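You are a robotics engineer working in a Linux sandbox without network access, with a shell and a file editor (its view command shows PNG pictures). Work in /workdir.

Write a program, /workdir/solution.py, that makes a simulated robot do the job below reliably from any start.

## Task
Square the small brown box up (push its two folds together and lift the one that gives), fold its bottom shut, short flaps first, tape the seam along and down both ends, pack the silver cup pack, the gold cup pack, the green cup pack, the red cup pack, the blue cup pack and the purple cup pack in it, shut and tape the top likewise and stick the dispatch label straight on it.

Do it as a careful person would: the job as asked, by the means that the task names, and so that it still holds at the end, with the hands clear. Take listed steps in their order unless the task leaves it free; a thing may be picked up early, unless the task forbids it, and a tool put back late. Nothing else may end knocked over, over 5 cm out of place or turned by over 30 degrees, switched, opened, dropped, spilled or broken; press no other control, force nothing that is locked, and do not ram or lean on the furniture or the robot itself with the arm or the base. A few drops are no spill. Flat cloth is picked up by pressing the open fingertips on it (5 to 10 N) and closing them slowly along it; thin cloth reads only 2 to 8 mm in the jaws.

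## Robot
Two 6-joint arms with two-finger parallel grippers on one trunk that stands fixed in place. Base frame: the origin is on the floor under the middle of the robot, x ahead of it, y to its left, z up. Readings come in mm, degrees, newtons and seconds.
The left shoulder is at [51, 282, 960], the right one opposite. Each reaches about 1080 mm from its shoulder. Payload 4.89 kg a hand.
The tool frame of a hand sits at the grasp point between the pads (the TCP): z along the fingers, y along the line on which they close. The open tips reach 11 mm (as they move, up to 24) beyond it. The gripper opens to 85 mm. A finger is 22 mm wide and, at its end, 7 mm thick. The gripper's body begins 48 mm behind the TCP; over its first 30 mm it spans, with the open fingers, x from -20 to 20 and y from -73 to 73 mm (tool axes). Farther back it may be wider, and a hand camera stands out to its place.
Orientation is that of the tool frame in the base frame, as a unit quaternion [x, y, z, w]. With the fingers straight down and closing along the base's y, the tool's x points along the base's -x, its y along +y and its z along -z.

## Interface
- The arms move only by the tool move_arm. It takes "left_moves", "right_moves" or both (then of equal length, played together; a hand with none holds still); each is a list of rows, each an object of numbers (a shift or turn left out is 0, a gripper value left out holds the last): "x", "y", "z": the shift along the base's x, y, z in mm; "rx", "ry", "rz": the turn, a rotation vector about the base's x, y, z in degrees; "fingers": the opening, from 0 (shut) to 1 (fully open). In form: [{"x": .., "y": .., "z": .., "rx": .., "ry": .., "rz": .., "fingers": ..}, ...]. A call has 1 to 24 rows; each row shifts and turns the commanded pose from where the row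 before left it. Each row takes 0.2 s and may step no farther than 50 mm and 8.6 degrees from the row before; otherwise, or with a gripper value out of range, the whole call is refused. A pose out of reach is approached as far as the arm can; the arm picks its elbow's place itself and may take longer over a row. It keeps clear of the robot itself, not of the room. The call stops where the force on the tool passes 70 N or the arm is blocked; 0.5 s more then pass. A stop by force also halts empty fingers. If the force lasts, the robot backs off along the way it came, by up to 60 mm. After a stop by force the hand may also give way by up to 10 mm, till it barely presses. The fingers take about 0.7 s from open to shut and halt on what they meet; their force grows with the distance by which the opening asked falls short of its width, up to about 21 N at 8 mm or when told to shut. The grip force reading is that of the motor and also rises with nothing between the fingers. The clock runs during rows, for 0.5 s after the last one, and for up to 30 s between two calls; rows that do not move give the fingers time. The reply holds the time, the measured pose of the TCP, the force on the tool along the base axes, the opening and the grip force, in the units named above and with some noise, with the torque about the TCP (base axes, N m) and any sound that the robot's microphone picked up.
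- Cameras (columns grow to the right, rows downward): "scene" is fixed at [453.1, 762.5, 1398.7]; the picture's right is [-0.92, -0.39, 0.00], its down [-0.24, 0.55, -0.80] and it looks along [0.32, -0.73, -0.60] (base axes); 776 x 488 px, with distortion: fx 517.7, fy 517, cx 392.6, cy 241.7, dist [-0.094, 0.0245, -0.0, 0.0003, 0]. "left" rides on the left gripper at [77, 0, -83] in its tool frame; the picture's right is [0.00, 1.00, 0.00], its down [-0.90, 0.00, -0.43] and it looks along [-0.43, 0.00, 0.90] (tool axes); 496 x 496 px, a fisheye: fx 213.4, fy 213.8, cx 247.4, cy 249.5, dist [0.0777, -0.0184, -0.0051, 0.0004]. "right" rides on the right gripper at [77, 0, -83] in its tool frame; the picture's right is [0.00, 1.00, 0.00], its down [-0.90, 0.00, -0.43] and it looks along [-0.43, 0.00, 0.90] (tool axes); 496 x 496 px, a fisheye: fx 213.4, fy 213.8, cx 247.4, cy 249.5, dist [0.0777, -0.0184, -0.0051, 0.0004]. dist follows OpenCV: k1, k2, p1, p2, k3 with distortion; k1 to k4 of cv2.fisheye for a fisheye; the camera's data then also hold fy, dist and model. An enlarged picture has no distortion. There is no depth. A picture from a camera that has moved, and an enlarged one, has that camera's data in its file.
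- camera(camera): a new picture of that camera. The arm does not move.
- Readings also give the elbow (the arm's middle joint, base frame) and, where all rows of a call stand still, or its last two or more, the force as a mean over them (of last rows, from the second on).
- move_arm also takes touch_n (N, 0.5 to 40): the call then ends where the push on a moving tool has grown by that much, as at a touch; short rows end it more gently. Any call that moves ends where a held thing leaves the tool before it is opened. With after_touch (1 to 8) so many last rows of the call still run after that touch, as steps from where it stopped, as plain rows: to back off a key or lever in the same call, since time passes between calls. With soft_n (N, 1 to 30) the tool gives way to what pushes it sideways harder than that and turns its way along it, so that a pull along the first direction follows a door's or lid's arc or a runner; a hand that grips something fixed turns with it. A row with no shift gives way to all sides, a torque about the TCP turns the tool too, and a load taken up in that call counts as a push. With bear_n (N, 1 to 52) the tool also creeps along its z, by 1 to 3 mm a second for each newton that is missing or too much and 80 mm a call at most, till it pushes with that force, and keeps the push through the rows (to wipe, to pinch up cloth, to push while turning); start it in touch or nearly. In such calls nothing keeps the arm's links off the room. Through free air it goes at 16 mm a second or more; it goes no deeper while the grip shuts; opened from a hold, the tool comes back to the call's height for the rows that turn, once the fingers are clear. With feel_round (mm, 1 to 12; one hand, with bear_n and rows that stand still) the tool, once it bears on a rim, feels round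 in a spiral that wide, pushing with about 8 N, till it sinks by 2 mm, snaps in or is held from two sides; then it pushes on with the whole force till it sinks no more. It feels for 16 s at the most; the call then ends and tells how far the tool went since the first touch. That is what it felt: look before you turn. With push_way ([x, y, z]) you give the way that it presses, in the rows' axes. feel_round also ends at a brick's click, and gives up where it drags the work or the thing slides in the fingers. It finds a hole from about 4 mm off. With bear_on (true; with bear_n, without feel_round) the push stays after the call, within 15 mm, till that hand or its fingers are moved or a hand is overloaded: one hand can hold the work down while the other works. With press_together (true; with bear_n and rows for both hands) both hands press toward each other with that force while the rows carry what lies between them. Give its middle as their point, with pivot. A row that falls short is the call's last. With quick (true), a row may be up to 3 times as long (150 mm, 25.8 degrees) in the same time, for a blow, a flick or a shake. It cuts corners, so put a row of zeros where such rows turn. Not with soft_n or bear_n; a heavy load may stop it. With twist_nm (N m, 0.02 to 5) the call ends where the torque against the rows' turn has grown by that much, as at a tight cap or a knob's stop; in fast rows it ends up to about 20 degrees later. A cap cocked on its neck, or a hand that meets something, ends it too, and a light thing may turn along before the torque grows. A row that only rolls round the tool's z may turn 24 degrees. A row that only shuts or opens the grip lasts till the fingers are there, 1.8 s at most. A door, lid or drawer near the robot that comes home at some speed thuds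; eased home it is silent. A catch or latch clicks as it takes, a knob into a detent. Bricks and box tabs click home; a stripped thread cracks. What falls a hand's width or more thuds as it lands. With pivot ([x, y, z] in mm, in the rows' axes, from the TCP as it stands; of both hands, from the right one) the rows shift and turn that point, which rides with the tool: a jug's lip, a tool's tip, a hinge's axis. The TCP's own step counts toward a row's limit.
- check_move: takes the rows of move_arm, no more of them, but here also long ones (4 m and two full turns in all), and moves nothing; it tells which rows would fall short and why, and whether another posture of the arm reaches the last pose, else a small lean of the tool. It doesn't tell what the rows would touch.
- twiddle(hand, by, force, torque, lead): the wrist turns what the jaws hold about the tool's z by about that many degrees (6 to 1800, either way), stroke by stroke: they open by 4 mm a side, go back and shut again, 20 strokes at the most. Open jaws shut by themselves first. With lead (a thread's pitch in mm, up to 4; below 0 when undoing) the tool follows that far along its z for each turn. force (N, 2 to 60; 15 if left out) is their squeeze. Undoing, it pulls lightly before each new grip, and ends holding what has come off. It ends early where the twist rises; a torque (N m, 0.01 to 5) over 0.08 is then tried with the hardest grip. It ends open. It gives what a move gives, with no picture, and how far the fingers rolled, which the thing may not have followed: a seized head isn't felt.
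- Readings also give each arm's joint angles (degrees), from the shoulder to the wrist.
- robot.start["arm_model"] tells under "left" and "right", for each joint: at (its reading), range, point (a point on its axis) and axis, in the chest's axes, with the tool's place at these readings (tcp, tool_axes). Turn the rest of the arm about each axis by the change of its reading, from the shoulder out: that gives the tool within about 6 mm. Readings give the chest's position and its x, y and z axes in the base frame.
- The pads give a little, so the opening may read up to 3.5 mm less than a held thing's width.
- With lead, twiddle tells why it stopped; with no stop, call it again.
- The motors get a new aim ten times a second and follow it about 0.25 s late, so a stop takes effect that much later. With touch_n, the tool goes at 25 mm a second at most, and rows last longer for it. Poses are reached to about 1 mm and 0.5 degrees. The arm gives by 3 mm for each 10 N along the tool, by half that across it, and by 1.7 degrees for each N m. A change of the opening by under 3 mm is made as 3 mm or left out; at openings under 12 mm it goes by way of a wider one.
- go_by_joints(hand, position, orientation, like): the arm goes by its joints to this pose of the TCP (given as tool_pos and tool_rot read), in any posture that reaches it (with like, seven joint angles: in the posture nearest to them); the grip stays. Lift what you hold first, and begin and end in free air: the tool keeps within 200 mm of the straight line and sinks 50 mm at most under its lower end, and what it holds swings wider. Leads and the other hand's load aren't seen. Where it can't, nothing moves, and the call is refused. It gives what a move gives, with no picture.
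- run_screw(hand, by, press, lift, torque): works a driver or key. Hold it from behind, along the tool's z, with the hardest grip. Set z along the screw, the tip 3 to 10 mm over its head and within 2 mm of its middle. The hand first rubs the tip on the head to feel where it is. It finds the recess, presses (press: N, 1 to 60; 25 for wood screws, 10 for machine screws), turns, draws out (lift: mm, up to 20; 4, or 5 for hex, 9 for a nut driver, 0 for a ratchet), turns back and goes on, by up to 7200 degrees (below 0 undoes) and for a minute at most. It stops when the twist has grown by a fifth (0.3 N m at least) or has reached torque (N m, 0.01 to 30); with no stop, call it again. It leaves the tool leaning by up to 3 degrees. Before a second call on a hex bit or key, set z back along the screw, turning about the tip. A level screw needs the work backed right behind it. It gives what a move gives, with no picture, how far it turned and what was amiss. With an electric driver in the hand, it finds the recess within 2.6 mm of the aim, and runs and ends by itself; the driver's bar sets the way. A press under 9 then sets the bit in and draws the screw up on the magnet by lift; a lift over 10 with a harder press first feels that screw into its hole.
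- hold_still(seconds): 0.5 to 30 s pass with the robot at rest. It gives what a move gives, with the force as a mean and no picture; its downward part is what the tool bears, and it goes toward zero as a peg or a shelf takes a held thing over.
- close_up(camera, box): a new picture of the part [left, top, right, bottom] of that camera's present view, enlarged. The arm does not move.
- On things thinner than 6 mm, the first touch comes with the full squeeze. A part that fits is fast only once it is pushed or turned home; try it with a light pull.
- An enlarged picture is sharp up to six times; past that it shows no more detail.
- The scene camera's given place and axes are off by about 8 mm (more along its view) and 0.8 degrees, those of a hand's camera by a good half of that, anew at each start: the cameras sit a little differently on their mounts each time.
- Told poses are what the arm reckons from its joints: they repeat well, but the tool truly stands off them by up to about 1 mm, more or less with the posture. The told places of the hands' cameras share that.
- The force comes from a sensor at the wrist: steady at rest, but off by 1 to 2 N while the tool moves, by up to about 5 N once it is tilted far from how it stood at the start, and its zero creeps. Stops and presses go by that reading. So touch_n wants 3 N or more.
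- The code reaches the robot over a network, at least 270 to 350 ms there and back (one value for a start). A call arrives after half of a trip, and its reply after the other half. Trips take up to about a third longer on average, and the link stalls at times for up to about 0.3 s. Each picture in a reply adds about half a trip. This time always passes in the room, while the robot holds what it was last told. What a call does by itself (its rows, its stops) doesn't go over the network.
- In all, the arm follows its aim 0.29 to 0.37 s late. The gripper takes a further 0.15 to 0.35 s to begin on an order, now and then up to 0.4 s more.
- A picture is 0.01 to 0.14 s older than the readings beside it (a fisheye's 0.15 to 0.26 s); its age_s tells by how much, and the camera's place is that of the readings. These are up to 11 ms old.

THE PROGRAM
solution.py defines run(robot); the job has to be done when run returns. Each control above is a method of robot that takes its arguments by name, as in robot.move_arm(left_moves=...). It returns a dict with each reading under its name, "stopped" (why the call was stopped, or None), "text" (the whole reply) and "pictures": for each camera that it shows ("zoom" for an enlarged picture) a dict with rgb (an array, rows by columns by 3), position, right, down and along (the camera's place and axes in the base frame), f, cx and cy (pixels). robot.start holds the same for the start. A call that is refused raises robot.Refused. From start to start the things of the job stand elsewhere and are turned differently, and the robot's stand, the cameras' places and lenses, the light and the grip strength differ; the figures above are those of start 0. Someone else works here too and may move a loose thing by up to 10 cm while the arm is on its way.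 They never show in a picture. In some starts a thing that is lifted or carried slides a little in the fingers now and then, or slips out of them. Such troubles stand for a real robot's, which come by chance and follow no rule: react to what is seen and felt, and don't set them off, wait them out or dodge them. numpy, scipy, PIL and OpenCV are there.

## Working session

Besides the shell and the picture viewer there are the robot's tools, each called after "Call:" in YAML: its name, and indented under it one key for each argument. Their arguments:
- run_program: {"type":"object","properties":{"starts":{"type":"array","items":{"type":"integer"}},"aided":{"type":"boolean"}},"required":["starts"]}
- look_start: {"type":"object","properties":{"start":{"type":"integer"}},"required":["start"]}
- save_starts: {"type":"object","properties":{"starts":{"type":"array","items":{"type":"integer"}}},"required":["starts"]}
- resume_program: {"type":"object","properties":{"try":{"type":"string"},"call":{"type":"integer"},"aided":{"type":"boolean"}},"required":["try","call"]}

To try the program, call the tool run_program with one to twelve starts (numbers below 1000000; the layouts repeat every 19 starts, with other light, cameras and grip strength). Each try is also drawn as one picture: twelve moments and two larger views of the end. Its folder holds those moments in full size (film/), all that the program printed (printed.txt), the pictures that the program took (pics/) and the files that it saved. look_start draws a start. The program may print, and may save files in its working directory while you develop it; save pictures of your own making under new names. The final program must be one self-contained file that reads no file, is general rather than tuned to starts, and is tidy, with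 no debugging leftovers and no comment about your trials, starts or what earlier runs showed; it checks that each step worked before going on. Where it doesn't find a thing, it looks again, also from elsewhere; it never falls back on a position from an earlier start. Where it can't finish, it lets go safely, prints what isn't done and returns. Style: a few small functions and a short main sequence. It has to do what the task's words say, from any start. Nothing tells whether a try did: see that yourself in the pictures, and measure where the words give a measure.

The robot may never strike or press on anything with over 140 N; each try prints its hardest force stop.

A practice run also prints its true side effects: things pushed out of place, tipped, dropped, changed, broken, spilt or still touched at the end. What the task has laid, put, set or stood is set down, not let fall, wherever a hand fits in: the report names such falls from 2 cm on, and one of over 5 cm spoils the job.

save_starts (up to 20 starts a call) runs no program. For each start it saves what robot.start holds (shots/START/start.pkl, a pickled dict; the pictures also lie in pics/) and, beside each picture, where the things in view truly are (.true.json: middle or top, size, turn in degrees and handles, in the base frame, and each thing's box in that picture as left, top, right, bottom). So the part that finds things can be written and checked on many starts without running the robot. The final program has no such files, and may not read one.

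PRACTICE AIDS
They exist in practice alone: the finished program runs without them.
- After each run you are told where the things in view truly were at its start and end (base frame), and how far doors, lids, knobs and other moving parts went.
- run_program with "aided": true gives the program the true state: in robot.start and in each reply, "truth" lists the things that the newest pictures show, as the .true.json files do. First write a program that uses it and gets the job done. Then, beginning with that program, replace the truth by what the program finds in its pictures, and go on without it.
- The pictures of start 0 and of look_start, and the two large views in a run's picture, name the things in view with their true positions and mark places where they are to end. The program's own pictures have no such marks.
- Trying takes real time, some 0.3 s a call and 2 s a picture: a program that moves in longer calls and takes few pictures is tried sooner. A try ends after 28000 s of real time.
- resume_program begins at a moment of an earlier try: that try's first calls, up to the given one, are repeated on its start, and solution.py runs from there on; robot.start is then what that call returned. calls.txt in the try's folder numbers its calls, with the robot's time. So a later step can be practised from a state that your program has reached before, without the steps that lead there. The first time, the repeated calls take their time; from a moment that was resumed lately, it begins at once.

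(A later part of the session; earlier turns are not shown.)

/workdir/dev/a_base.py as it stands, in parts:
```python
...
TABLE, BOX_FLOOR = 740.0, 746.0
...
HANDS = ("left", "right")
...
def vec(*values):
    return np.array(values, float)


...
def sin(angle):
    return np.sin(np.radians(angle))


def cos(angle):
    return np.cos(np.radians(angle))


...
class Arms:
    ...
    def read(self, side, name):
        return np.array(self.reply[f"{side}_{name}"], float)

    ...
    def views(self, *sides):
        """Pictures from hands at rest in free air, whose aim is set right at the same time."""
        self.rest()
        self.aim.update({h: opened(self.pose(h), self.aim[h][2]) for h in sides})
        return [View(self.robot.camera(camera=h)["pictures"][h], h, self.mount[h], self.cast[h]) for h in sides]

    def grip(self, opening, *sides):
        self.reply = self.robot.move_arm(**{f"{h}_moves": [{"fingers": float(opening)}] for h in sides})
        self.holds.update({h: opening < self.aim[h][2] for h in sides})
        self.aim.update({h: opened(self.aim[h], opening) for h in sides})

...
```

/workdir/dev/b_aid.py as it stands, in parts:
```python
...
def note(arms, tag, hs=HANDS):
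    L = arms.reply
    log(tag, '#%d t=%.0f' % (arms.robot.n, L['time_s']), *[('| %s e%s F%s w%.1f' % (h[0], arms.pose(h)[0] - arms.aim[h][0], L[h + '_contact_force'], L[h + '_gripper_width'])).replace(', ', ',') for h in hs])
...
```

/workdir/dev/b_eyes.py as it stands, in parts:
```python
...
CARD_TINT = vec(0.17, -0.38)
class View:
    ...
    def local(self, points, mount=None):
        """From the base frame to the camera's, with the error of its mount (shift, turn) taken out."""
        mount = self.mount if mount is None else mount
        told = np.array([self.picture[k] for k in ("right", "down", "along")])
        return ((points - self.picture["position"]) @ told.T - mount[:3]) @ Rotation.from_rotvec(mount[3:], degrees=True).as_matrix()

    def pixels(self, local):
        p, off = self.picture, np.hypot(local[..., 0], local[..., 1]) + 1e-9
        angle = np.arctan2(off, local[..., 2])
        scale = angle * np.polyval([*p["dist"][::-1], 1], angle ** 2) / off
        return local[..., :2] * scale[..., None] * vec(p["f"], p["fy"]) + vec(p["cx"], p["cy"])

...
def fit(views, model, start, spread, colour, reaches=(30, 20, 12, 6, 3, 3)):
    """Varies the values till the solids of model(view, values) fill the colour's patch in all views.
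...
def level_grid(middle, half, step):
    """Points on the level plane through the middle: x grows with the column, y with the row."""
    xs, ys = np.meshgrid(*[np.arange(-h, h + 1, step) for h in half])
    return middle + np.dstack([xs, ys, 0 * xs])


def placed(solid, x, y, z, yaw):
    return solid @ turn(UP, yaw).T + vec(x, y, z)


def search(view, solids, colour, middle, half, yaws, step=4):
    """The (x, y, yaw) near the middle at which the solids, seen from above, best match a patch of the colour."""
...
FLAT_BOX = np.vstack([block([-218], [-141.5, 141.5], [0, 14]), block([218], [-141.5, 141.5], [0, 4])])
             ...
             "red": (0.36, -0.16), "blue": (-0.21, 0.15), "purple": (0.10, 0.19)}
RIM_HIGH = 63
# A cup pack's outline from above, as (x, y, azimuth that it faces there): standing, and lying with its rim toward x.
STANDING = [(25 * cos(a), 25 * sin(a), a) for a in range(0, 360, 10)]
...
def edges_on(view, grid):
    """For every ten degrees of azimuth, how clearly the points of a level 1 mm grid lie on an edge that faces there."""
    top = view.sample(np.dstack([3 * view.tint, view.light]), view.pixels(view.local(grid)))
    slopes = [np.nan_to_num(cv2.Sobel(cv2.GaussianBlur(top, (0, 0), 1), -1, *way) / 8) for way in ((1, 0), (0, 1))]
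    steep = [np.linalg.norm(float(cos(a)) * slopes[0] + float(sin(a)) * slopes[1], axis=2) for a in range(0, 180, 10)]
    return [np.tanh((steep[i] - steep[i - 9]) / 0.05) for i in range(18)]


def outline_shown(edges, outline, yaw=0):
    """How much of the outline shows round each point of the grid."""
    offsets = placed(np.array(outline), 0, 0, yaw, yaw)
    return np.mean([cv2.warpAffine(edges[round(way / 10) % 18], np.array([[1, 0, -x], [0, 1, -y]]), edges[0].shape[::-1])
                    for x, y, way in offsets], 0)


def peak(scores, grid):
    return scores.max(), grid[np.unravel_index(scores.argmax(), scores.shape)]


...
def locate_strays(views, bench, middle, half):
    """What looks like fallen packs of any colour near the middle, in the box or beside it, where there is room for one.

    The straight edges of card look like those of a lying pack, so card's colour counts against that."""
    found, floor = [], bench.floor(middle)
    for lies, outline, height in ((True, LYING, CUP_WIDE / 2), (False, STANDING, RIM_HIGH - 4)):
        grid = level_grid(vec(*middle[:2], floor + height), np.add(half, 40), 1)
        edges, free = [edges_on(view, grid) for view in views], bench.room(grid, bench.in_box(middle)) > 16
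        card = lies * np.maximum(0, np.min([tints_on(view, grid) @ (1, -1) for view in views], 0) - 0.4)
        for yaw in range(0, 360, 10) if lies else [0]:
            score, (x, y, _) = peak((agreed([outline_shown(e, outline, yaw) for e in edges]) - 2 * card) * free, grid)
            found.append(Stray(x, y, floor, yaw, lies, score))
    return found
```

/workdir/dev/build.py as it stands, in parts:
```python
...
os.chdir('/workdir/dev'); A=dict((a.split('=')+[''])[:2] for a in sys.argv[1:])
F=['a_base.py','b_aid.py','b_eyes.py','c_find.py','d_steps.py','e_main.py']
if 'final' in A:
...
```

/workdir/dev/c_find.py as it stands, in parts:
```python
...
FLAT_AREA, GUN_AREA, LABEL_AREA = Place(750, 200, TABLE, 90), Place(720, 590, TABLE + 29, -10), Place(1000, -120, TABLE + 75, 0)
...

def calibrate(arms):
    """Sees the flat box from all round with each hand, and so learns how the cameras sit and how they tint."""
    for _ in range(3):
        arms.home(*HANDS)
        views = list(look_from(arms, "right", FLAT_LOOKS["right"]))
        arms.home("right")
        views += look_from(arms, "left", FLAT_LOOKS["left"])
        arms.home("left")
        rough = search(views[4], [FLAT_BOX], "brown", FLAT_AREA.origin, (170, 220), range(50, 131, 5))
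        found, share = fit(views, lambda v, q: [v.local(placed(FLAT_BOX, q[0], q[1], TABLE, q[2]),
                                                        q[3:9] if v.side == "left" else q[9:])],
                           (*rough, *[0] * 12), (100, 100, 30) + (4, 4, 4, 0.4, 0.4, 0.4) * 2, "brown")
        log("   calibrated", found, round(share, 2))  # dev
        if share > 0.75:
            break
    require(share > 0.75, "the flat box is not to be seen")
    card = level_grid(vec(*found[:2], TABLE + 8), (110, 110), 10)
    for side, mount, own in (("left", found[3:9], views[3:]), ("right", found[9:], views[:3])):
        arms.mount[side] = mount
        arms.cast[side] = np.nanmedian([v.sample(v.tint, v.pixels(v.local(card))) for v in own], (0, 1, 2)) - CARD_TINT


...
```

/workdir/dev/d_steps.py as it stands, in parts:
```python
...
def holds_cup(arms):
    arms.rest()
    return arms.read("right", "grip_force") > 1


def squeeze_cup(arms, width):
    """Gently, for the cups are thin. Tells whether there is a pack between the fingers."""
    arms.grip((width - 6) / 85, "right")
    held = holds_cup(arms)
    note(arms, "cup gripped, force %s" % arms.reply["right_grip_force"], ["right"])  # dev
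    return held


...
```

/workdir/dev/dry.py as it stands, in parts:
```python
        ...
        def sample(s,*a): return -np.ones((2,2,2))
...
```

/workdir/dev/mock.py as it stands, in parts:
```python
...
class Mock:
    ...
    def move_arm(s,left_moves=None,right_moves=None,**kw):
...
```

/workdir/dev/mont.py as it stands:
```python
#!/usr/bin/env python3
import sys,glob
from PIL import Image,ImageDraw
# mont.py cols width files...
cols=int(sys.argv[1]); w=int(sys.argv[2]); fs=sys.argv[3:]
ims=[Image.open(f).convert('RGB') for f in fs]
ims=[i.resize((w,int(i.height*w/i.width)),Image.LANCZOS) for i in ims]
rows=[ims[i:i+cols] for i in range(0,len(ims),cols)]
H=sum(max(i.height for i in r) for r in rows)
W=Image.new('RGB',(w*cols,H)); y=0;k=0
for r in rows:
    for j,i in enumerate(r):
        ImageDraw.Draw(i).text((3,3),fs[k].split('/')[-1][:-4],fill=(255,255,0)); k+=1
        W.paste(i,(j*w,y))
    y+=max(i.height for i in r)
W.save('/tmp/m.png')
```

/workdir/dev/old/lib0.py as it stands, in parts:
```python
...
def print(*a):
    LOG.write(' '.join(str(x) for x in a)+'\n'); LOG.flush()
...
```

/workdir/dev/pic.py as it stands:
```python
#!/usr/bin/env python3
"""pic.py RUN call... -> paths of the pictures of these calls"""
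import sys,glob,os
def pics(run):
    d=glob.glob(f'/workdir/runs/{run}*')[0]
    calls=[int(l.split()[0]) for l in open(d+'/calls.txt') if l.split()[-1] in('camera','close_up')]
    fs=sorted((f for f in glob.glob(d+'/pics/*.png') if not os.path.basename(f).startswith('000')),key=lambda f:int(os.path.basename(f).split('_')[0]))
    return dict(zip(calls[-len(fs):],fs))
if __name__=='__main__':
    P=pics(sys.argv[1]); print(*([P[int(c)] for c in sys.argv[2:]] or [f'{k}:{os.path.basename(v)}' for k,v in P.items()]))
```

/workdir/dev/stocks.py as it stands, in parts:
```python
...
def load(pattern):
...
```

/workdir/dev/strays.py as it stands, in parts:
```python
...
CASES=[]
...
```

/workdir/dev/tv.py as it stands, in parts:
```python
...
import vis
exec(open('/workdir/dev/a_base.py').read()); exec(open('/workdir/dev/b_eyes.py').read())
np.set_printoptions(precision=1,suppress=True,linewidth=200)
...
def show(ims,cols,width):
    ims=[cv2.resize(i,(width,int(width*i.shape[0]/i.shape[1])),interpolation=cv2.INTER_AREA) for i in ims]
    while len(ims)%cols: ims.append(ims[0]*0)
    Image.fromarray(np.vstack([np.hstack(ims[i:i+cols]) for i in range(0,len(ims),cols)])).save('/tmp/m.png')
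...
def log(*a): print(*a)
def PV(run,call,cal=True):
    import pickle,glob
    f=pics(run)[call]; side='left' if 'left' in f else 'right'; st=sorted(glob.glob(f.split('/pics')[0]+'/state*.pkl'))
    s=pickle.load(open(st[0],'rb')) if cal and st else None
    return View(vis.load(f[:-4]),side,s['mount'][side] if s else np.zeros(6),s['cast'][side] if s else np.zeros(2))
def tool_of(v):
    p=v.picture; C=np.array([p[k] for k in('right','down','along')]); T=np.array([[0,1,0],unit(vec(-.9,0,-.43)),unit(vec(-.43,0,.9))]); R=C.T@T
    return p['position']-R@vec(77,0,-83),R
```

```bash
cd /workdir/runs; sed -n '/== STEP 5/,$p' 060_start107/log.txt | grep -a -v "T#\|   cup [a-z]* \[\|   box " | cut -c1-170 | head -120
```

```text
== STEP 5 pack the cup packs #215 t=463
   slot [-16.   0. -43.] 360
   way (325, 10)
cup gripped, force 5.5 #225 t=481 | r e[0.3 0.2 0. ] F[-0.1,-0.1,0.5] w46.7
   low way (30, 185, 20) 7.1
   ! #226 move_arm 482.2 stopped in row 2 (right hand): the held thing left the tool; the commanded pose is now the
   ! #229 move_arm 487.2 stopped in row 5 (right hand): the held thing left the tool; the commanded pose is now the
   ! #231 move_arm 490.3 stopped in row 4 (right hand): the held thing left the tool; the commanded pose is now the
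   ! #233 move_arm 493.2 stopped in row 4 (right hand): the held thing left the tool; the commanded pose is now the
   ! #235 move_arm 496.3 stopped in row 3 (right hand): the held thing left the tool; the commanded pose is now the
   ! #239 move_arm 505.2 stopped in row 7 (right hand): the force on the tool changed by as much as was asked; the 
set 18 #239 t=505 | r e[0. 0. 0.] F[-0.1,0.2,-0.7] w47.1
   stands 1.0 [ -2.4   1.8 -51.8] t1
   slot [ 12.  51. -43.] 270
   way (265, 15)
cup gripped, force 4.4 #254 t=530 | r e[0.1 0.1 1.2] F[-0.2,0.2,1.1] w47.6
   low way (60, 155, 20) 8.5
   ! #258 move_arm 542.4 stopped in row 13 (right hand): the force on the tool changed by as much as was asked; the
set -2 #258 t=542 | r e[0. 0. 0.] F[-0.2,0.0,-0.6] w47.6
   stands 0.93 [ -0.2   4.8 -52.4] t0
   slot [ 12. -51. -43.] 90
   way (95, 15)
cup gripped, force 7.1 #273 t=567 | r e[0.5 0.7 0.7] F[0.3,0.5,2.7] w46.0
   low way (60, 245, 20) 5.5
   ! #277 move_arm 578.9 stopped in row 13 (right hand): the force on the tool changed by as much as was asked; the
set -2 #277 t=579 | r e[0. 0. 0.] F[-0.1,0.3,0.7] w46.0
   stands 0.98 [  0.7  -2.6 -52.3] t0
   slot [-83.   0. -43.] 360
   way (325, 10)
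   ! #291 move_arm 604.1 stopped in row 1 (right hand): the held thing left the tool; the commanded pose is now the
cup gripped, force 20.4 #292 t=605 | r e[ 0.  -0.4  1.2] F[-0.8,-0.1,2.7] w43.9
   low way (60, 185, 20) 7.5
   ! #296 move_arm 619.2 stopped in row 13 (right hand): the force on the tool changed by as much as was asked; the
set 1 #296 t=619 | r e[0. 0. 0.] F[-0.2,0.2,0.3] w47.1
   stands 0.98 [ -3.    0.4 -48. ] t0
   slot [-55.  51. -43.] 270
   way (265, 15)
cup gripped, force 4.3 #311 t=644 | r e[-0.2 -0.8  0.6] F[-0.2,0.0,1.7] w47.6
   low way (60, 155, 20) 8.5
   ! #315 move_arm 657.1 stopped in row 13 (right hand): the force on the tool changed by as much as was asked; the
set 2 #315 t=657 | r e[0. 0. 0.] F[0.0,0.1,-0.8] w47.6
   stands 0.97 [ -1.9   3.4 -47.8] t0
   slot [-55. -51. -43.] 90
   way (95, 15)
   ! #329 move_arm 680.9 stopped in row 1 (right hand): the held thing left the tool; the commanded pose is now the
cup gripped, force 0.0 #330 t=682 | r e[-0.5  0.1 -0.3] F[-0.1,0.5,0.3] w55.7
   ! #331 move_arm 687.5 heard: thud
   stock ['silver', 'gold', 'green', 'red', 'blue'] []
   stray [ 988. -241.  774.] 0.95 -> [ 985. -240.  774.] 0 False 0.91
   stray way (195, 10, 0, 52.0) 15.0
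   ! #354 move_arm 738.8 stopped in row 4 (right hand): the force on the tool changed by as much as was asked; the 
cup gripped, force 3.1 #356 t=742 | r e[-0.6  2.1  3.4] F[-2.2,2.1,7.9] w47.1
set -6 #359 t=752 | r e[-0.3  0.  -1.2] F[0.1,0.1,0.0] w46.5
cup gripped, force 0.0 #367 t=770 | r e[ 0.1  0.2 -1.2] F[-0.4,-0.1,-1.7] w46.0
   stock ['silver', 'gold', 'green', 'red', 'blue'] []
   stray [ 988. -241.  774.] 0.96 -> [ 985. -241.  774.] 0 False 0.92
   stray way (195, 10, 0, 52.0) 15.0
   ! #391 move_arm 824.7 stopped in row 4 (right hand): the force on the tool changed by as much as was asked; the 
cup gripped, force 2.6 #393 t=828 | r e[-0.4  1.5  3.6] F[-1.1,2.9,7.6] w47.1
set -6 #396 t=838 | r e[-0.4 -0.6 -1. ] F[-0.1,0.3,0.6] w46.5
cup gripped, force 0.1 #404 t=856 | r e[-0.4 -0.8 -0.6] F[-0.1,-0.1,-1.5] w46.5
   stock ['silver', 'gold', 'green', 'red', 'blue'] []
   stray [ 988. -241.  774.] 0.96 -> [ 985. -241.  774.] 0 False 0.92
   stray way (195, 10, 0, 52.0) 15.0
   ! #428 move_arm 911.1 stopped in row 4 (right hand): the force on the tool changed by as much as was asked; the 
cup gripped, force 2.3 #430 t=914 | r e[-0.3  1.4  3.4] F[-1.4,3.2,7.8] w47.6
set -6 #433 t=924 | r e[-0.8 -0.4 -0.9] F[0.2,0.1,0.3] w46.5
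cup gripped, force 0.0 #441 t=942 | r e[ 0.3 -0.3 -1.1] F[-0.6,0.1,-1.7] w46.5
   stock ['silver', 'gold', 'green', 'red', 'blue'] []
   stray [ 988. -241.  774.] 0.95 -> [ 985. -240.  774.] 0 False 0.91
   stray way (195, 10, 0, 52.0) 15.0
   ! #465 move_arm 995.6 stopped in row 4 (right hand): the force on the tool changed by as much as was asked; the 
cup gripped, force 2.3 #467 t=998 | r e[-0.2  1.3  3.7] F[-1.2,2.7,7.0] w47.1
set -6 #470 t=1009 | r e[-0.8 -0.3 -1. ] F[0.0,0.1,0.4] w46.5
cup gripped, force 0.0 #478 t=1027 | r e[-0.3 -0.3 -1.1] F[0.0,0.1,-1.8] w46.5
   stock ['silver', 'gold', 'green', 'red', 'blue'] []
   stray [ 988. -241.  774.] 0.95 -> [ 985. -241.  774.] 0 False 0.89
   stray way (195, 10, 0, 52.0) 15.0
   ! #502 move_arm 1080.0 stopped in row 4 (right hand): the force on the tool changed by as much as was asked; the 
cup gripped, force 2.9 #504 t=1083 | r e[-0.2  1.6  3.6] F[-2.1,3.0,7.0] w47.6
set -6 #507 t=1093 | r e[-0.3 -0.6 -0.7] F[-0.2,0.4,0.3] w46.5
cup gripped, force 0.0 #515 t=1111 | r e[-0.2 -0.5 -0.8] F[-0.4,0.4,-1.4] w46.5
   stock ['silver', 'gold', 'green', 'red', 'blue'] []
   stray [ 988. -241.  774.] 0.95 -> [ 985. -241.  774.] 0 False 0.9
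   stray way (195, 10, 0, 52.0) 15.0
   ! #539 move_arm 1164.9 stopped in row 4 (right hand): the force on the tool changed by as much as was asked; the 
cup gripped, force 2.4 #541 t=1168 | r e[-0.6  1.9  3.9] F[-2.2,2.9,7.7] w47.6
set -6 #544 t=1178 | r e[-0.5 -0.6 -0.6] F[0.2,0.4,-0.2] w46.5
cup gripped, force 0.0 #552 t=1196 | r e[ 0.2 -0.4 -0.5] F[-0.3,0.2,-1.8] w46.5
   stock ['silver', 'gold', 'green', 'red', 'blue'] []
   stray [ 988. -242.  774.] 0.96 -> [ 985. -241.  774.] 0 False 0.91
   stray way (195, 10, 0, 52.0) 15.0
   ! #576 move_arm 1249.7 stopped in row 4 (right hand): the force on the tool changed by as much as was asked; the 
cup gripped, force 2.2 #578 t=1252 | r e[-0.7  1.6  3.6] F[-2.1,2.5,7.6] w47.6
set -6 #581 t=1263 | r e[-0.4  0.2 -0.5] F[0.3,0.1,0.1] w46.5
cup gripped, force 0.1 #589 t=1281 | r e[-0.4  0.2 -0.7] F[-0.3,-0.2,-1.5] w46.5
   stock ['silver', 'gold', 'green', 'red', 'blue'] []
   stray [ 988. -241.  774.] 0.96 -> [ 985. -240.  774.] 0 False 0.92
   stray way (195, 10, 0, 52.0) 15.0
   ! #613 move_arm 1334.8 stopped in row 4 (right hand): the force on the tool changed by as much as was asked; the 
cup gripped, force 2.5 #615 t=1338 | r e[-0.2  2.4  3.8] F[-2.4,2.4,7.8] w47.1
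set -6 #618 t=1348 | r e[-0.3  0.  -0.8] F[0.2,0.1,0.2] w46.5
cup gripped, force 0.1 #626 t=1366 | r e[-0.1  0.1 -0.6] F[0.0,-0.2,-1.9] w46.5
   stock ['silver', 'gold', 'green', 'red', 'blue'] []
   stray [ 988. -241.  774.] 0.96 -> [ 985. -241.  774.] 0 False 0.92
   stray way (195, 10, 0, 52.0) 15.0
   ! #650 move_arm 1419.7 stopped in row 4 (right hand): the force on the tool changed by as much as was asked; the 
cup gripped, force 2.7 #652 t=1422 | r e[-0.1  1.5  3.5] F[-2.5,2.6,7.2] w47.1
set -6 #655 t=1433 | r e[ 0.   0.1 -1.2] F[0.1,-0.2,0.1] w46.5
cup gripped, force 0.1 #663 t=1452 | r e[ 0.1  0.2 -2. ] F[-0.1,0.0,-1.5] w46.5
   stock ['silver', 'gold', 'green', 'red', 'blue'] []
   stray [ 989. -241.  774.] 0.96 -> [ 985. -240.  774.] 0 False 0.92
   stray way (195, 10, 0, 52.0) 15.0
   ! #687 move_arm 1506.7 stopped in row 3 (right hand): the force on the tool changed by as much as was asked; the 
cup gripped, force 3.3 #689 t=1510 | r e[-0.4  1.9  3.7] F[-2.3,2.6,7.9] w47.6
set -6 #692 t=1520 | r e[-0.7  0.6 -0.7] F[-0.4,0.2,-0.1] w46.5
cup gripped, force 0.1 #700 t=1538 | r e[ 0.   0.  -0.4] F[-0.5,0.8,-1.8] w46.5
   stock ['silver', 'gold', 'green', 'red', 'blue'] []
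   stray [ 988. -241.  774.] 0.96 -> [ 985. -240.  774.] 0 False 0.91
   stray way (195, 10, 0, 52.0) 15.0
```

```bash
cd /workdir/dev; R=060_start109; python3 pic.py $R | tr ' ' '\n' | awk -F: '$1>195 && $1<215 || $1>400' | tr '\n' ' '; sed -n '200,212p' ../runs/$R/calls.txt; python3 mont.py 3 450 $(python3 pic.py $R 207 404 407 410 411 2>/dev/null); grep -a "T#.*gun" ../runs/$R/log.txt | tail -3
```

```text
197:237_left.png 207:248_left.png 210:251_left.png 211:252_right.png 214:255_right.png 401:453_left.png 404:456_left.png 407:459_left.png 410:462_left.png 411:463_scene.png 200 436.2 s move_arm
201 440.8 s move_arm
202 445.4 s move_arm
203 447.6 s move_arm
204 451.0 s move_arm
205 453.3 s move_arm
206 454.7 s hold_still
207 455.0 s camera
208 459.1 s move_arm
209 460.4 s hold_still
210 460.8 s camera
211 461.3 s camera
212 463.8 s move_arm
     T#129 red tape gun [842.0, 558.0, 769.0] -6.0 0 [[747.0, 550.0, 769.0]]
     T#154 red tape gun [844.0, 559.0, 769.0] -5.0 0 [[749.0, 550.0, 769.0]]
```

View /tmp/m.png

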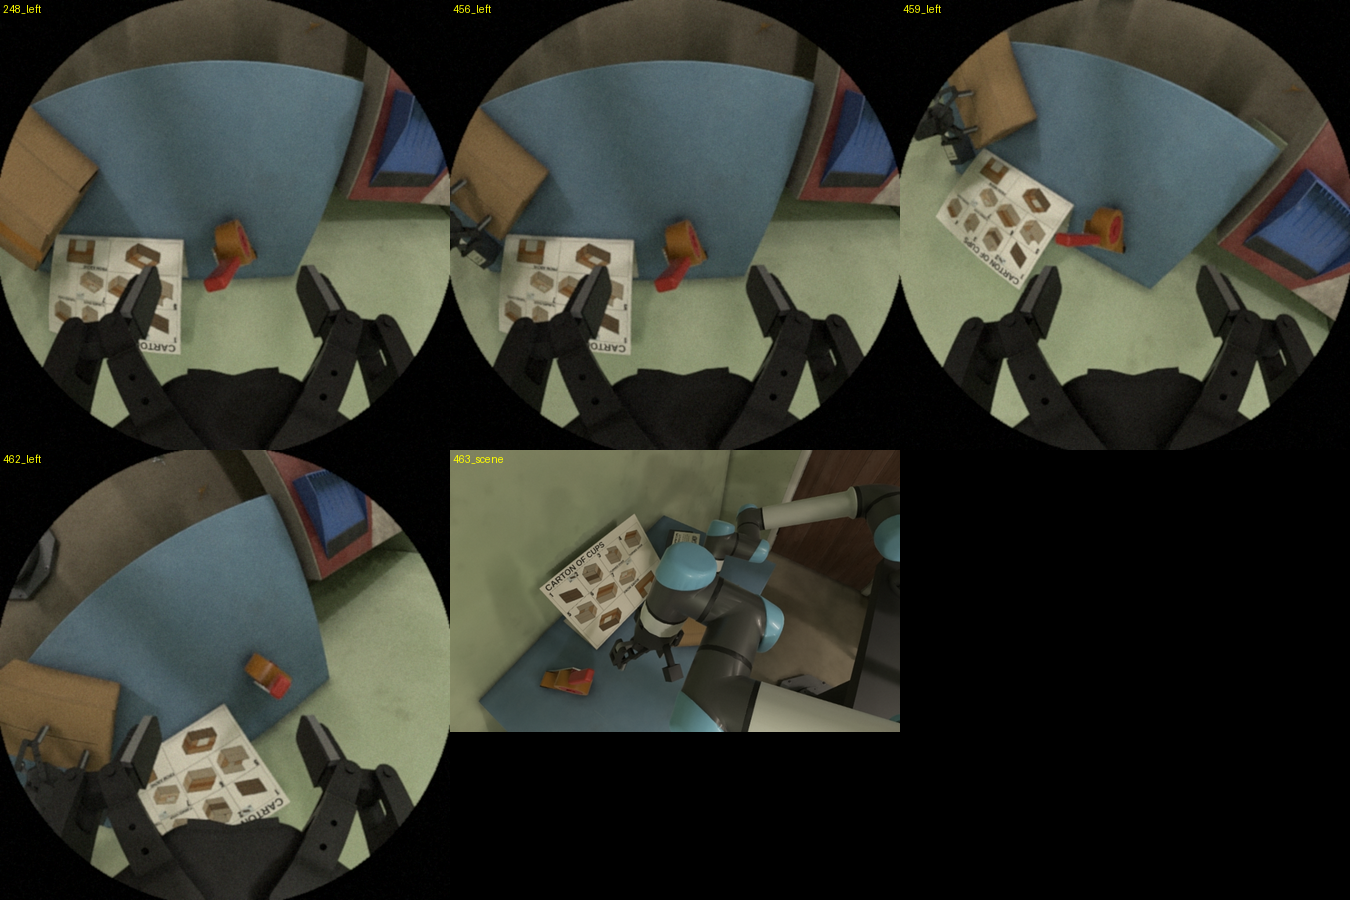

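```bash
cd /workdir/runs; F='T#\|   cup [a-z]* \[\|   box \|low way\|   way \|heard: rip\|as much as\|feel\|^roll'; sed -n '/== STEP 5/,$p' 060_start88/log.txt | grep -a -v "$F" | cut -c1-150; sed -n '/== STEP 5/,$p' 060_start88/log.txt | grep -a "T#" | tail -14 | cut -c1-150
```

```text
== STEP 5 pack the cup packs #214 t=456
   slot [-16.   0. -43.] 360
cup gripped, force 5.2 #224 t=474 | r e[-0.1 -0.2  0.6] F[0.4,-0.1,1.3] w47.5
set -2 #228 t=487 | r e[0. 0. 0.] F[0.4,-0.2,1.0] w47.5
   stands 0.99 [ -0.2   1.3 -52. ] t1
   slot [ 12.  51. -43.] 270
   ! #242 move_arm 511.4 stopped in row 1 (right hand): the held thing left the tool; the commanded pose is now the
cup gripped, force 0.1 #243 t=513 | r e[-0.3 -0.7 -0.2] F[0.3,-0.8,0.3] w56.2
   ! #244 move_arm 516.2 heard: thud, thud
   stock ['silver'] ['green', 'red', 'blue', 'purple']
   stray [ 925. -294.  766.] 0.66 -> [ 916. -355.  766.] 0 True 0.42
   stray [995.  49. 774.] 0.52 -> [1027.   58.  766.] 280 True 0.82
   slot [ 12.  51. -43.] 270
   stock ['silver'] ['green', 'red', 'blue', 'purple']
   stray [ 925. -293.  766.] 0.66 -> [ 918. -355.  766.] 0 True 0.42
   stray [997.  52. 774.] 0.55 -> [1028.   58.  766.] 280 True 0.82
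   slot [ 12.  51. -43.] 270
   ! #305 move_arm 632.2 stopped in row 1 (right hand): the held thing left the tool; the commanded pose is now the
cup gripped, force 5.0 #306 t=634 | r e[ 0.6 -0.4  0.2] F[-0.4,-1.1,0.3] w47.9
set -2 #310 t=645 | r e[0. 0. 0.] F[-0.1,-1.1,0.9] w47.9
   stands 1.0 [  0.    4.4 -52.1] t0
   slot [ 12. -51. -43.] 90
cup gripped, force 6.8 #325 t=670 | r e[ 0.1 -0.1  0.3] F[-0.5,0.8,0.8] w47.2
set 22 #329 t=681 | r e[0. 0. 0.] F[-0.2,0.5,0.0] w46.8
   stands 0.92 [  0.1  -6.4 -52.7] t0
   slot [-83.  -0. -43.] 360
cup gripped, force 5.4 #344 t=708 | r e[0.1 0.6 0.1] F[-0.4,-0.3,0.6] w47.5
set 1 #348 t=721 | r e[0. 0. 0.] F[-0.2,-0.6,-0.6] w47.5
   stands 0.97 [ -2.6  -0.1 -48.7] t0
   slot [-55.  51. -43.] 270
cup gripped, force 5.4 #363 t=746 | r e[ 0.  -0.3  1.1] F[0.3,-0.9,1.2] w47.5
set 2 #367 t=760 | r e[0. 0. 0.] F[-0.1,-0.9,-0.4] w47.5
   stands 0.97 [ -0.1   4.6 -48.9] t0
   stock ['silver', 'green', 'red', 'blue', 'purple'] []
   stray [996.  50. 774.] 0.55 -> [1028.   58.  766.] 280 True 0.83
   stray way (190, 25, -8, 68.0) -190.2
TROUBLE the hand has no room at a fallen cup pack
     T#360 purple cup pack [888.0, -278.0, 774.0] -91.0 0
     T#376 btf=1 bw=90 ftf=0 lbf=90 ltf=0 lw=90 rtf=-0 | in None None | front [710.0, 222.0, 792.0] 0.0 90
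     T#389 silver cup pack [690.0, 130.0, 778.0] -60.0 0
     T#389 gold cup pack [474.0, -493.0, 26.0] -114.0 90
     T#389 red cup pack [719.0, 75.0, 778.0] 34.0 0
     T#389 blue cup pack [621.0, 132.0, 781.0] -131.0 0
     T#389 purple cup pack [651.0, 187.0, 781.0] -85.0 0
     T#392 silver cup pack [690.0, 130.0, 778.0] -60.0 0
     T#392 gold cup pack [474.0, -493.0, 26.0] -114.0 90
     T#392 green cup pack [719.0, 187.0, 778.0] 153.0 0
     T#392 red cup pack [719.0, 75.0, 778.0] 34.0 0
     T#392 blue cup pack [621.0, 132.0, 781.0] -131.0 0
     T#392 purple cup pack [651.0, 187.0, 781.0] -85.0 0
     T#394 bbf=90 btf=1 bw=90 ftf=0 ltf=0 lw=90 rtf=-0 rw=90 | in [710.0, 131.0, 748.0] 0.0 | front [710.0, 222.0, 792.0] 0.0 90
```

```bash
cd /workdir/runs; F='T#\|   cup [a-z]* \[\|   box \|low way\|   way \|heard: rip\|as much as\|feel\|^roll'; for s in 103 108 95 105; do echo "---- $s"; sed -n '/== STEP 5/,/== STEP 6/p' 060_start$s/log.txt | grep -a -v "$F" | cut -c1-110 | sed 's/| r e.* w/w/' | grep -a -v "^   slot\|^set -\?[0-3] \|stands 0.9\|stands 1.0"; done
```

```text
---- 103
== STEP 5 pack the cup packs #216 t=472
cup gripped, force 5.5 #226 t=490 w48.3
   ! #244 move_arm 528.9 stopped in row 1 (right hand): the held thing left the tool; the commanded pose is no
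cup gripped, force 3.7 #245 t=530 w48.1
set -4 #249 t=545 w47.6
   stands 0.88 [  0.1   0.6 -53. ] t0
cup gripped, force 4.7 #264 t=569 w48.3
cup gripped, force 4.5 #283 t=610 w47.6
   ! #286 move_arm 617.6 heard: thud stopped in row 7 (right hand): the held thing left the tool; the commande
   stock ['silver', 'gold', 'green'] ['blue', 'purple']
   stray [855. -55. 766.] 0.81 -> [843. -49. 766.] 0 True 0.97
cup gripped, force 5.3 #317 t=682 w47.6
set 8 #321 t=695 w47.6
cup gripped, force 5.3 #336 t=721 w48.1
   stock ['silver', 'gold', 'green', 'blue', 'purple'] []
   stray [862. -56. 766.] 0.78 -> [842. -50. 766.] 0 True 0.97
   stray way (180, 0, 0, 52.0) 15.0
cup gripped, force 3.4 #371 t=800 w47.6
   ! #373 move_arm 806.5 heard: thud stopped in row 5 (right hand): the held thing left the tool; the commande
   stock ['silver', 'gold', 'green', 'blue', 'purple'] []
   stray [ 810. -213.  774.] 1.0 -> [ 814. -213.  774.] 0 False 1.01
   stray way (75, 0, 0, 52.0) 15.0
cup gripped, force 4.7 #400 t=869 w48.3
cup gripped, force 4.5 #411 t=900 w48.1
   stock ['silver', 'gold', 'green', 'blue', 'purple'] []
   stray [ 741. -163.  766.] 0.96 -> [ 741. -166.  766.] 260 True 0.95
   stray way (260, 0, 0, 52.0) 15.0
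cup gripped, force 4.3 #441 t=971 w47.6
set 6 #443 t=980 w47.6
cup gripped, force 4.2 #451 t=999 w47.6
   stock ['silver', 'gold', 'green', 'blue', 'purple'] ['red']
cup gripped, force 5.0 #482 t=1058 w48.3
   stock ['silver', 'gold', 'green', 'blue', 'purple', 'red'] []
== STEP 6 fold the top shut #499 t=1097
---- 108
== STEP 5 pack the cup packs #216 t=462
   stock [] ['silver', 'gold', 'green', 'red', 'blue', 'purple']
cup gripped, force 4.8 #250 t=522 w48.0
   ! #268 move_arm 561.5 stopped in row 1 (right hand): the held thing left the tool; the commanded pose is no
cup gripped, force 0.1 #269 t=563 w49.9
   ! #270 move_arm 566.4 heard: thud
   stock ['silver'] ['green', 'red', 'blue', 'purple']
   stray [ 870. -156.  766.] 0.84 -> [ 869. -155.  766.] 330 True 0.86
cup gripped, force 4.9 #299 t=622 w48.0
cup gripped, force 4.8 #318 t=662 w47.7
cup gripped, force 5.4 #337 t=702 w47.1
cup gripped, force 5.2 #356 t=740 w48.0
   stock ['silver', 'green', 'red', 'blue', 'purple'] []
   stray [ 871. -156.  766.] 0.81 -> [ 863. -163.  766.] 340 True 0.89
   stray way (340, 0, 0, 52.0) 15.0
cup gripped, force 4.2 #391 t=820 w47.7
cup gripped, force 4.6 #402 t=850 w47.7
   stock ['silver', 'green', 'red', 'blue', 'purple'] ['gold']
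cup gripped, force 9.3 #433 t=908 w46.5
   ! #434 move_arm 909.6 stopped in row 1 (right hand): the held thing left the tool; the commanded pose is no
   stock ['silver', 'green', 'red', 'blue', 'purple', 'gold'] []
== STEP 6 fold the top shut #452 t=948
---- 95
== STEP 5 pack the cup packs #215 t=481
cup gripped, force 7.0 #225 t=501 w47.6
cup gripped, force 4.8 #244 t=541 w47.9
   stands 0.89 [  1.    0.7 -51.9] t0
   stock ['silver', 'gold'] ['green', 'red', 'blue', 'purple']
cup gripped, force 4.0 #287 t=626 w47.6
cup gripped, force 3.9 #306 t=670 w47.6
cup gripped, force 4.0 #325 t=710 w47.9
cup gripped, force 5.8 #344 t=750 w47.6
   stock ['silver', 'gold', 'green', 'red', 'blue', 'purple'] []
== STEP 6 fold the top shut #361 t=790
---- 105
== STEP 5 pack the cup packs #217 t=456
cup gripped, force 5.6 #227 t=474 w46.8
   ! #228 move_arm 475.1 stopped in row 2 (right hand): the held thing left the tool; the commanded pose is no
set 9 #233 t=488 w47.1
cup gripped, force 3.8 #248 t=513 w47.7
   stock ['silver', 'gold'] ['green', 'red', 'blue', 'purple']
cup gripped, force 8.1 #291 t=592 w46.5
cup gripped, force 4.9 #310 t=634 w47.1
cup gripped, force 4.2 #329 t=673 w47.7
cup gripped, force 5.0 #348 t=712 w47.1
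   stock ['silver', 'gold', 'green', 'red', 'blue', 'purple'] []
== STEP 6 fold the top shut #365 t=748
```

```bash
cd /workdir/dev; R=060_start107; grep -a "T#.*purple" ../runs/$R/log.txt | sed -n '3,7p;$p' | cut -c1-120; python3 pic.py $R | tr ' ' '\n' | awk -F: '$1>330 && $1<392' | tr '\n' ' '; python3 - <<'E'
import glob,pickle,numpy as np
np.set_printoptions(precision=2,suppress=True)
C=[]
for f in glob.glob('/workdir/runs/*/state0.pkl'):
    s=pickle.load(open(f,'rb')); C+= [s['cast']['left'],s['cast']['right']]
C=np.unique(np.array(C).round(3),axis=0); d=C[:,0]-C[:,1]
print(len(C),C.min(0),C.max(0),np.percentile(d,[0,2,10,50,90,98,100]))
E
```

```text
     T#347 purple cup pack [995.0, -239.0, 774.0] -36.0 180
     T#350 purple cup pack [995.0, -239.0, 774.0] -36.0 180
     T#384 purple cup pack [995.0, -239.0, 774.0] -36.0 180
     T#387 purple cup pack [995.0, -239.0, 774.0] -36.0 180
     T#421 purple cup pack [995.0, -239.0, 774.0] -36.0 180
     T#1016 purple cup pack [995.0, -239.0, 774.0] -36.0 180
334:382_right.png 337:385_right.png 340:388_right.png 343:391_right.png 346:394_right.png 350:399_right.png 371:421_right.png 374:424_right.png 377:427_right.png 380:430_right.png 383:434_right.png 387:438_right.png 133 [-0.06 -0.08] [0.1 0.1] [-0.14 -0.1  -0.05  0.02  0.1   0.16  0.17]
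```

```bash
cd /workdir/dev; R=060_start107; python3 mont.py 3 450 $(python3 pic.py $R 343 346 350); cat ../runs/$R/printed.txt; sed -n '351,368p' ../runs/$R/calls.txt | tr '\n' ';'
```

```text
Stopped, because a cup pack is missing from the box. Not done: pack the cup packs, fold the top shut, tape the top, stick the label on.
351 730.3 s move_arm;352 733.9 s move_arm;353 737.3 s move_arm;354 738.8 s move_arm;355 740.4 s move_arm;356 741.6 s hold_still;357 745.2 s move_arm;358 748.9 s move_arm;359 752.1 s move_arm;360 753.7 s move_arm;361 755.0 s hold_still;362 756.7 s move_arm;363 760.5 s move_arm;364 764.2 s move_arm;365 767.0 s move_arm;366 768.8 s move_arm;367 770.0 s hold_still;368 771.8 s move_arm;
```

View /tmp/m.png

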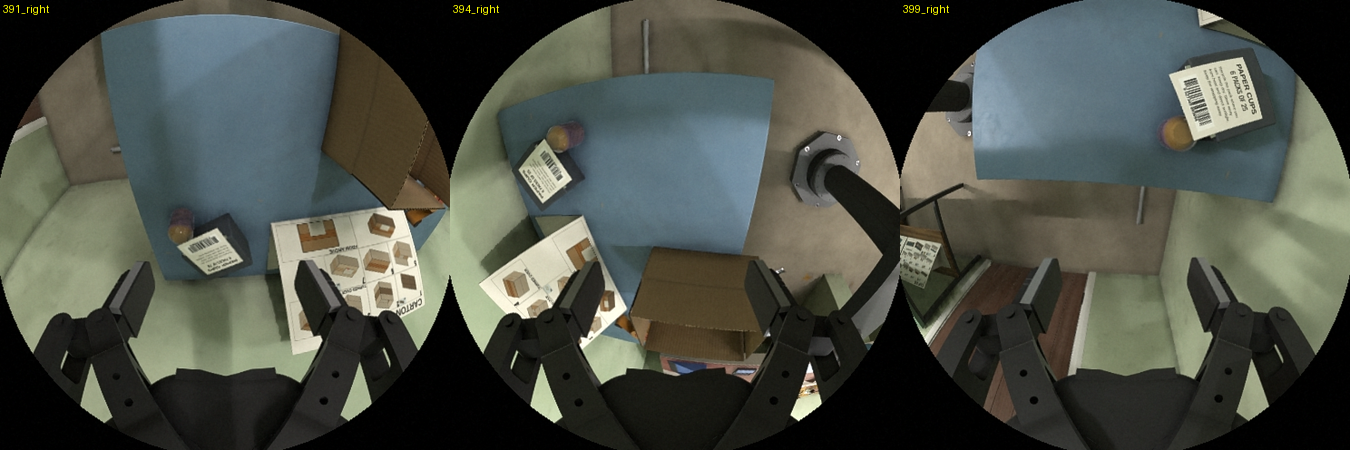

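```bash
cd /workdir/dev; cat strays.py; cat > /tmp/ud.py <<'E'
from tv import *
import re,glob
# all logged looks with a head-down pack in the truth
cases=[]
for f in sorted(glob.glob('/workdir/runs/0[56]*/log.txt')):
    run=f.split('/')[-2]; L=open(f,errors='ignore').read().split('\n'); seen=set()
    for i,l in enumerate(L):
        if l.startswith('   stray [') and '->' in l:
            for m in L[i+1:i+8]:
                g=re.match(r'\s+T#(\d+) (\w+) cup pack \[(.*?)\] (\S+) (\d+)',m)
                if not g: break
                c=np.array(eval(g[3])); to=np.array([float(x) for x in re.findall(r'-> \[(.*?)\]',l)[0].split()])
                if int(g[5])>160 and np.linalg.norm((c-to)[:2])<30 and tuple(c) not in seen:
                    seen.add(tuple(c)); cases.append((run,int(g[1]),c,to))
ims=[]
for run,n,c,to in cases:
    try: v=PV(run,n)
    except Exception as e: print(run,n,'no',e); continue
    floor=c[2]-34; out=[]
    for r,h in ((25,59),(22,64),(20,66),(18,68),(16,68)):
        grid=level_grid(vec(c[0],c[1],floor+h),(65,65),1); O=[(r*cos(a),r*sin(a),a) for a in range(0,360,10)]
        s,p=peak(outline_shown(edges_on(v,grid),O),grid); out.append('%.2f(%3.0f,%3.0f)'%(s,*(p-c)[:2]))
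    print(run,n,c,'cam',(v.picture['position']-c)[:2].round(),*out)
    grid=level_grid(vec(c[0],c[1],floor+68),(50,50),0.5); ims.append(np.nan_to_num(v.sample(np.asarray(v.picture['rgb'],np.float32),v.pixels(v.local(grid)))).astype(np.uint8))
show(ims,6,200)
E
./py /tmp/ud.py
```

```text
from tv import *
import glob
CASES=[]
for s in (21,26,28,30,31,33,35,36):
    D=json.load(open(f'/workdir/runs/050_start{s}/drops.json'))
    for k,d in D.items(): CASES.append((s,k,d))
def vs(s,calls): return [PV(f'050_start{s}',c) for c in calls]
def rect(v,mid,half,step=1.):
    g=level_grid(mid,half,step); return v.sample(np.asarray(v.picture['rgb']),v.pixels(v.local(g)))
def gain(im): im=np.nan_to_num(im); return np.clip(im*(170/np.percentile(im,85)),0,255).astype(np.uint8)
060_start103 394 [ 813. -213.  774.] cam [-12.  -1.] 1.00(  1,  0) 1.00( -1,  0) 0.99( -1, -1) 0.93( -2, -1) 0.80( -2,  2)
060_start107 350 [ 995. -239.  774.] cam [-80. -11.] 0.90(-10, -1) 0.98(-10, -2) 0.99( -8, -1) 0.98( -7, -1) 0.83( -7, -1)
```

View /tmp/m.png

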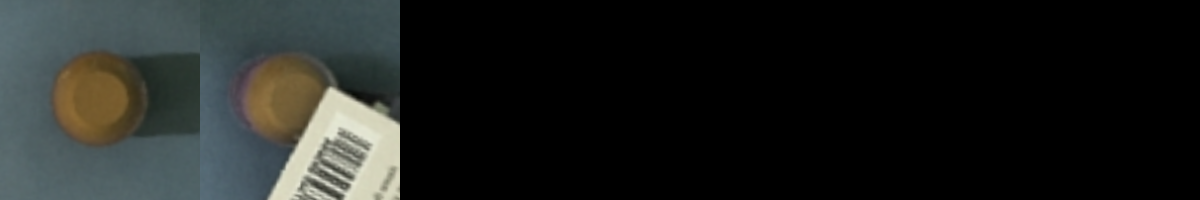

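```bash
cd /workdir/dev; cat > /tmp/ud2.py <<'E'
from strays import *
print(CASES[0][2] if 0 else list(CASES[0][2].keys()))
cases=[('060_start103',[394,381,384,387,390],vec(813,-213,774)),('060_start107',[350,340,343,346],vec(995,-239,774))]
seen=set()
for s,k,d in CASES:
    for n,t in d.get('truth',{}).items():
        if 'cup' in n and t.get('tilt',0)>160 and tuple(t['centre']) not in seen and t['centre'][2]>700:
            seen.add(tuple(t['centre'])); print(s,k,t['centre'],{a:b for a,b in d.items() if a!='truth'})
for run,ns,c in cases:
  for n in ns:
    try: v=PV(run,n)
    except KeyError: continue
    floor=c[2]-34; out=[]
    for r,h in ((25,59),(24,50),(24,44),(24,38),(25,30)):
        grid=level_grid(vec(c[0],c[1],floor+h),(65,65),1); O=[(r*cos(a),r*sin(a),a) for a in range(0,360,10)]
        s,p=peak(outline_shown(edges_on(v,grid),O),grid); out.append('%.2f(%3.0f,%3.0f)'%(s,*(p-c)[:2]))
    print(run,n,'cam',(v.picture['position']-c).round(),*out)
E
./py /tmp/ud2.py
```

```text
['blue', 'gold', 'green', 'purple', 'red', 'silver', '_calls', '_box']
060_start103 394 cam [-12.  -1. 306.] 1.00(  1,  0) 1.00( -1,  0) 1.00( -1,  0) 1.00(  0, -1) 1.00(  0,  0)
060_start103 381 cam [-110.  346.  306.] 0.79( -3,  8) 0.78(  0, -3) 0.75(  2,-10) 0.72(  5,-18) 0.73(  7,-27)
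060_start103 384 cam [-202.   24.  320.] 0.98( -4,  1) 0.98(  1, -1) 0.98(  4, -1) 0.98(  8, -1) 0.97( 14, -2)
060_start103 387 cam [-90.  39. 304.] 1.00( -2,  2) 1.00( -1,  0) 0.99(  1, -1) 0.99(  3, -1) 0.99(  5, -3)
060_start103 390 cam [-86. -77. 323.] 0.99( -2, -1) 0.99(  1,  0) 0.99(  2,  2) 0.99(  3,  3) 0.99(  5,  6)
060_start107 350 cam [-80. -11. 306.] 0.90(-10, -1) 0.98( -7, -1) 0.98( -5, -1) 0.97( -3, -1) 0.97( -2,  0)
060_start107 340 cam [-382.   50.  322.] 0.64( -7,  0) 0.59(  6, -1) 0.56(  8, -1) 0.57(-39,  4) 0.57(-30,  3)
060_start107 343 cam [-272.   64.  304.] 0.94( -8, -1) 0.96(  1, -4) 0.95(  7, -5) 0.94( 13, -6) 0.94( 21, -8)
060_start107 346 cam [-267.  -52.  323.] 0.95( -6, -4) 0.95(  3, -1) 0.94(  9,  0) 0.92( 14,  2) 0.93( 21,  3)
```

```bash
cd /workdir/dev; cp d_steps.py old/d_steps_060.py; cp c_find.py old/c_find_060.py; cp a_base.py old/a_base_060.py; cp b_eyes.py old/b_eyes_060.py
python3 - <<'E'
import re
def sub(f,a,b):
    s=open(f).read(); assert s.count(a)==1,(f,a,s.count(a)); open(f,'w').write(s.replace(a,b))
sub('a_base.py','''        self.reply = self.robot.move_arm(**{f"{h}_moves": [{"fingers": float(opening)}] for h in sides})
''','''        """The robot halts the fingers where a thing shifts between them; they are then told again."""
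        for _ in range(4):
            self.reply = self.robot.move_arm(**{f"{h}_moves": [{"fingers": float(opening)}] for h in sides})
            if not self.reply["stopped"]:
                break
''')
sub('d_steps.py','''    """Gently, for the cups are thin. Tells whether there is a pack between the fingers."""
    arms.grip((width - 6) / 85, "right")
    held = holds_cup(arms)
    note(arms, "cup gripped, force %s" % arms.reply["right_grip_force"], ["right"])  # dev
    return held
''','''    """Gently, for the cups are thin. Tells whether there is a pack between the fingers; if not, they open again."""
    opening = arms.aim["right"][2]
    arms.grip((width - 6) / 85, "right")
    held = holds_cup(arms)
    note(arms, "cup gripped, force %s" % arms.reply["right_grip_force"], ["right"])  # dev
    if not held:
        arms.grip(opening, "right")
    return held
''')
sub('b_eyes.py','(False, STANDING, RIM_HIGH - 4)','(False, STANDING, WAIST_HIGH)')
sub('b_eyes.py','RIM_HIGH = 63\n','RIM_HIGH, WAIST_HIGH = 63, 48\n')
sub('c_find.py','''def calibrate(arms):''','''def learn_cast(arms, views, points):
    """Takes each camera's colour cast from those of the points that are browner than most, which lie on the card."""
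    for side in HANDS:
        own = [v for v in views if v.side == side]
        tints = np.vstack([v.sample(v.tint, v.pixels(v.local(points))).reshape(-1, 2) for v in own])
        brown = tints @ (1, -1)
        more = np.median(tints[brown > np.nanpercentile(brown, 80) - 0.1], 0) - CARD_TINT
        arms.cast[side] = arms.cast[side] + more
        for view in own:
            view.tint -= more.astype(np.float32)


def calibrate(arms):''')
sub('c_find.py','''        rough = search(views[4]''','''        learn_cast(arms, views, level_grid(FLAT_AREA.origin, (150, 200), 10))
        rough = search(views[4]''')
sub('c_find.py','''    card = level_grid(vec(*found[:2], TABLE + 8), (110, 110), 10)
    for side, mount, own in (("left", found[3:9], views[3:]), ("right", found[9:], views[:3])):
        arms.mount[side] = mount
        arms.cast[side] = np.nanmedian([v.sample(v.tint, v.pixels(v.local(card))) for v in own], (0, 1, 2)) - CARD_TINT
''','''    arms.mount = {"left": found[3:9], "right": found[9:]}
''')
E
cat > /tmp/cal.py <<'E'
from tv import *
import glob,pickle,sys
exec(open('/workdir/dev/c_find.py').read())
def log(*a): pass
class A: pass
for run in sys.argv[1:]:
    P=pics(run); ns=sorted(P)[:6]; views=[PV(run,n,False) for n in ns]; a=A(); a.cast={h:np.zeros(2) for h in HANDS}
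    learn_cast(a,views,level_grid(FLAT_AREA.origin,(150,200),10))
    rough = search(views[4], [FLAT_BOX], "brown", FLAT_AREA.origin, (170, 220), range(50, 131, 5))
    found, share = fit(views, lambda v, q: [v.local(placed(FLAT_BOX, q[0], q[1], TABLE, q[2]), q[3:9] if v.side == "left" else q[9:])], (*rough, *[0] * 12), (100, 100, 30) + (4, 4, 4, 0.4, 0.4, 0.4) * 2, "brown")
    st=glob.glob(f'/workdir/runs/{run}/state0.pkl'); s=pickle.load(open(st[0],'rb')) if st else None
    np.set_printoptions(precision=3)
    c=np.r_[a.cast['left'],a.cast['right']]; print(run,round(share,2),c, *( [c-np.r_[s['cast']['left'],s['cast']['right']], abs(found[3:]-np.r_[s['mount']['left'],s['mount']['right']]).max().round(1)] if s else [found.round(1)]))
E
OMP_NUM_THREADS=1 ./py /tmp/cal.py $(ls ../runs | grep "^060")
```

```text
060_start101 0.99 [-0.003  0.025  0.035  0.01 ] [-0.001 -0.004 -0.002 -0.002] 0.3
060_start102 0.98 [ 0.068 -0.054  0.006 -0.006] [-0.003 -0.003 -0.002 -0.001] 0.5
060_start103 0.98 [-0.005 -0.038  0.048 -0.072] [-0.003 -0.003 -0.001 -0.001] 0.3
060_start104 0.98 [ 0.003  0.049 -0.008  0.059] [-0.001 -0.002 -0.001 -0.001] 1.2
060_start105 0.98 [ 0.004 -0.034  0.026 -0.029] [0.002 0.001 0.003 0.003] 0.5
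060_start106 0.97 [-0.137  0.073  0.153 -0.085] [735.7 135.4  95.2   2.1  -3.4  -0.9  -0.2   0.2  -0.6   7.1  -1.2   9.5  -0.5  -0.2   0.2]
060_start107 0.99 [-0.023 -0.019  0.017  0.009] [0.003 0.004 0.004 0.006] 0.5
060_start108 0.99 [ 0.028 -0.065  0.03  -0.069] [0.    0.003 0.003 0.005] 0.5
060_start109 0.99 [ 0.033 -0.047  0.008 -0.048] [-0.004 -0.006 -0.003 -0.003] 0.5
060_start88 0.99 [ 0.007  0.002  0.006 -0.016] [0.002 0.003 0.003 0.005] 0.2
060_start95 0.98 [ 0.066 -0.018  0.027  0.013] [-0.003 -0.003 -0.001 -0.001] 0.5
060_start98 0.99 [-0.004 -0.027  0.057 -0.058] [-0.004 -0.005 -0.001 -0.002] 0.6
```

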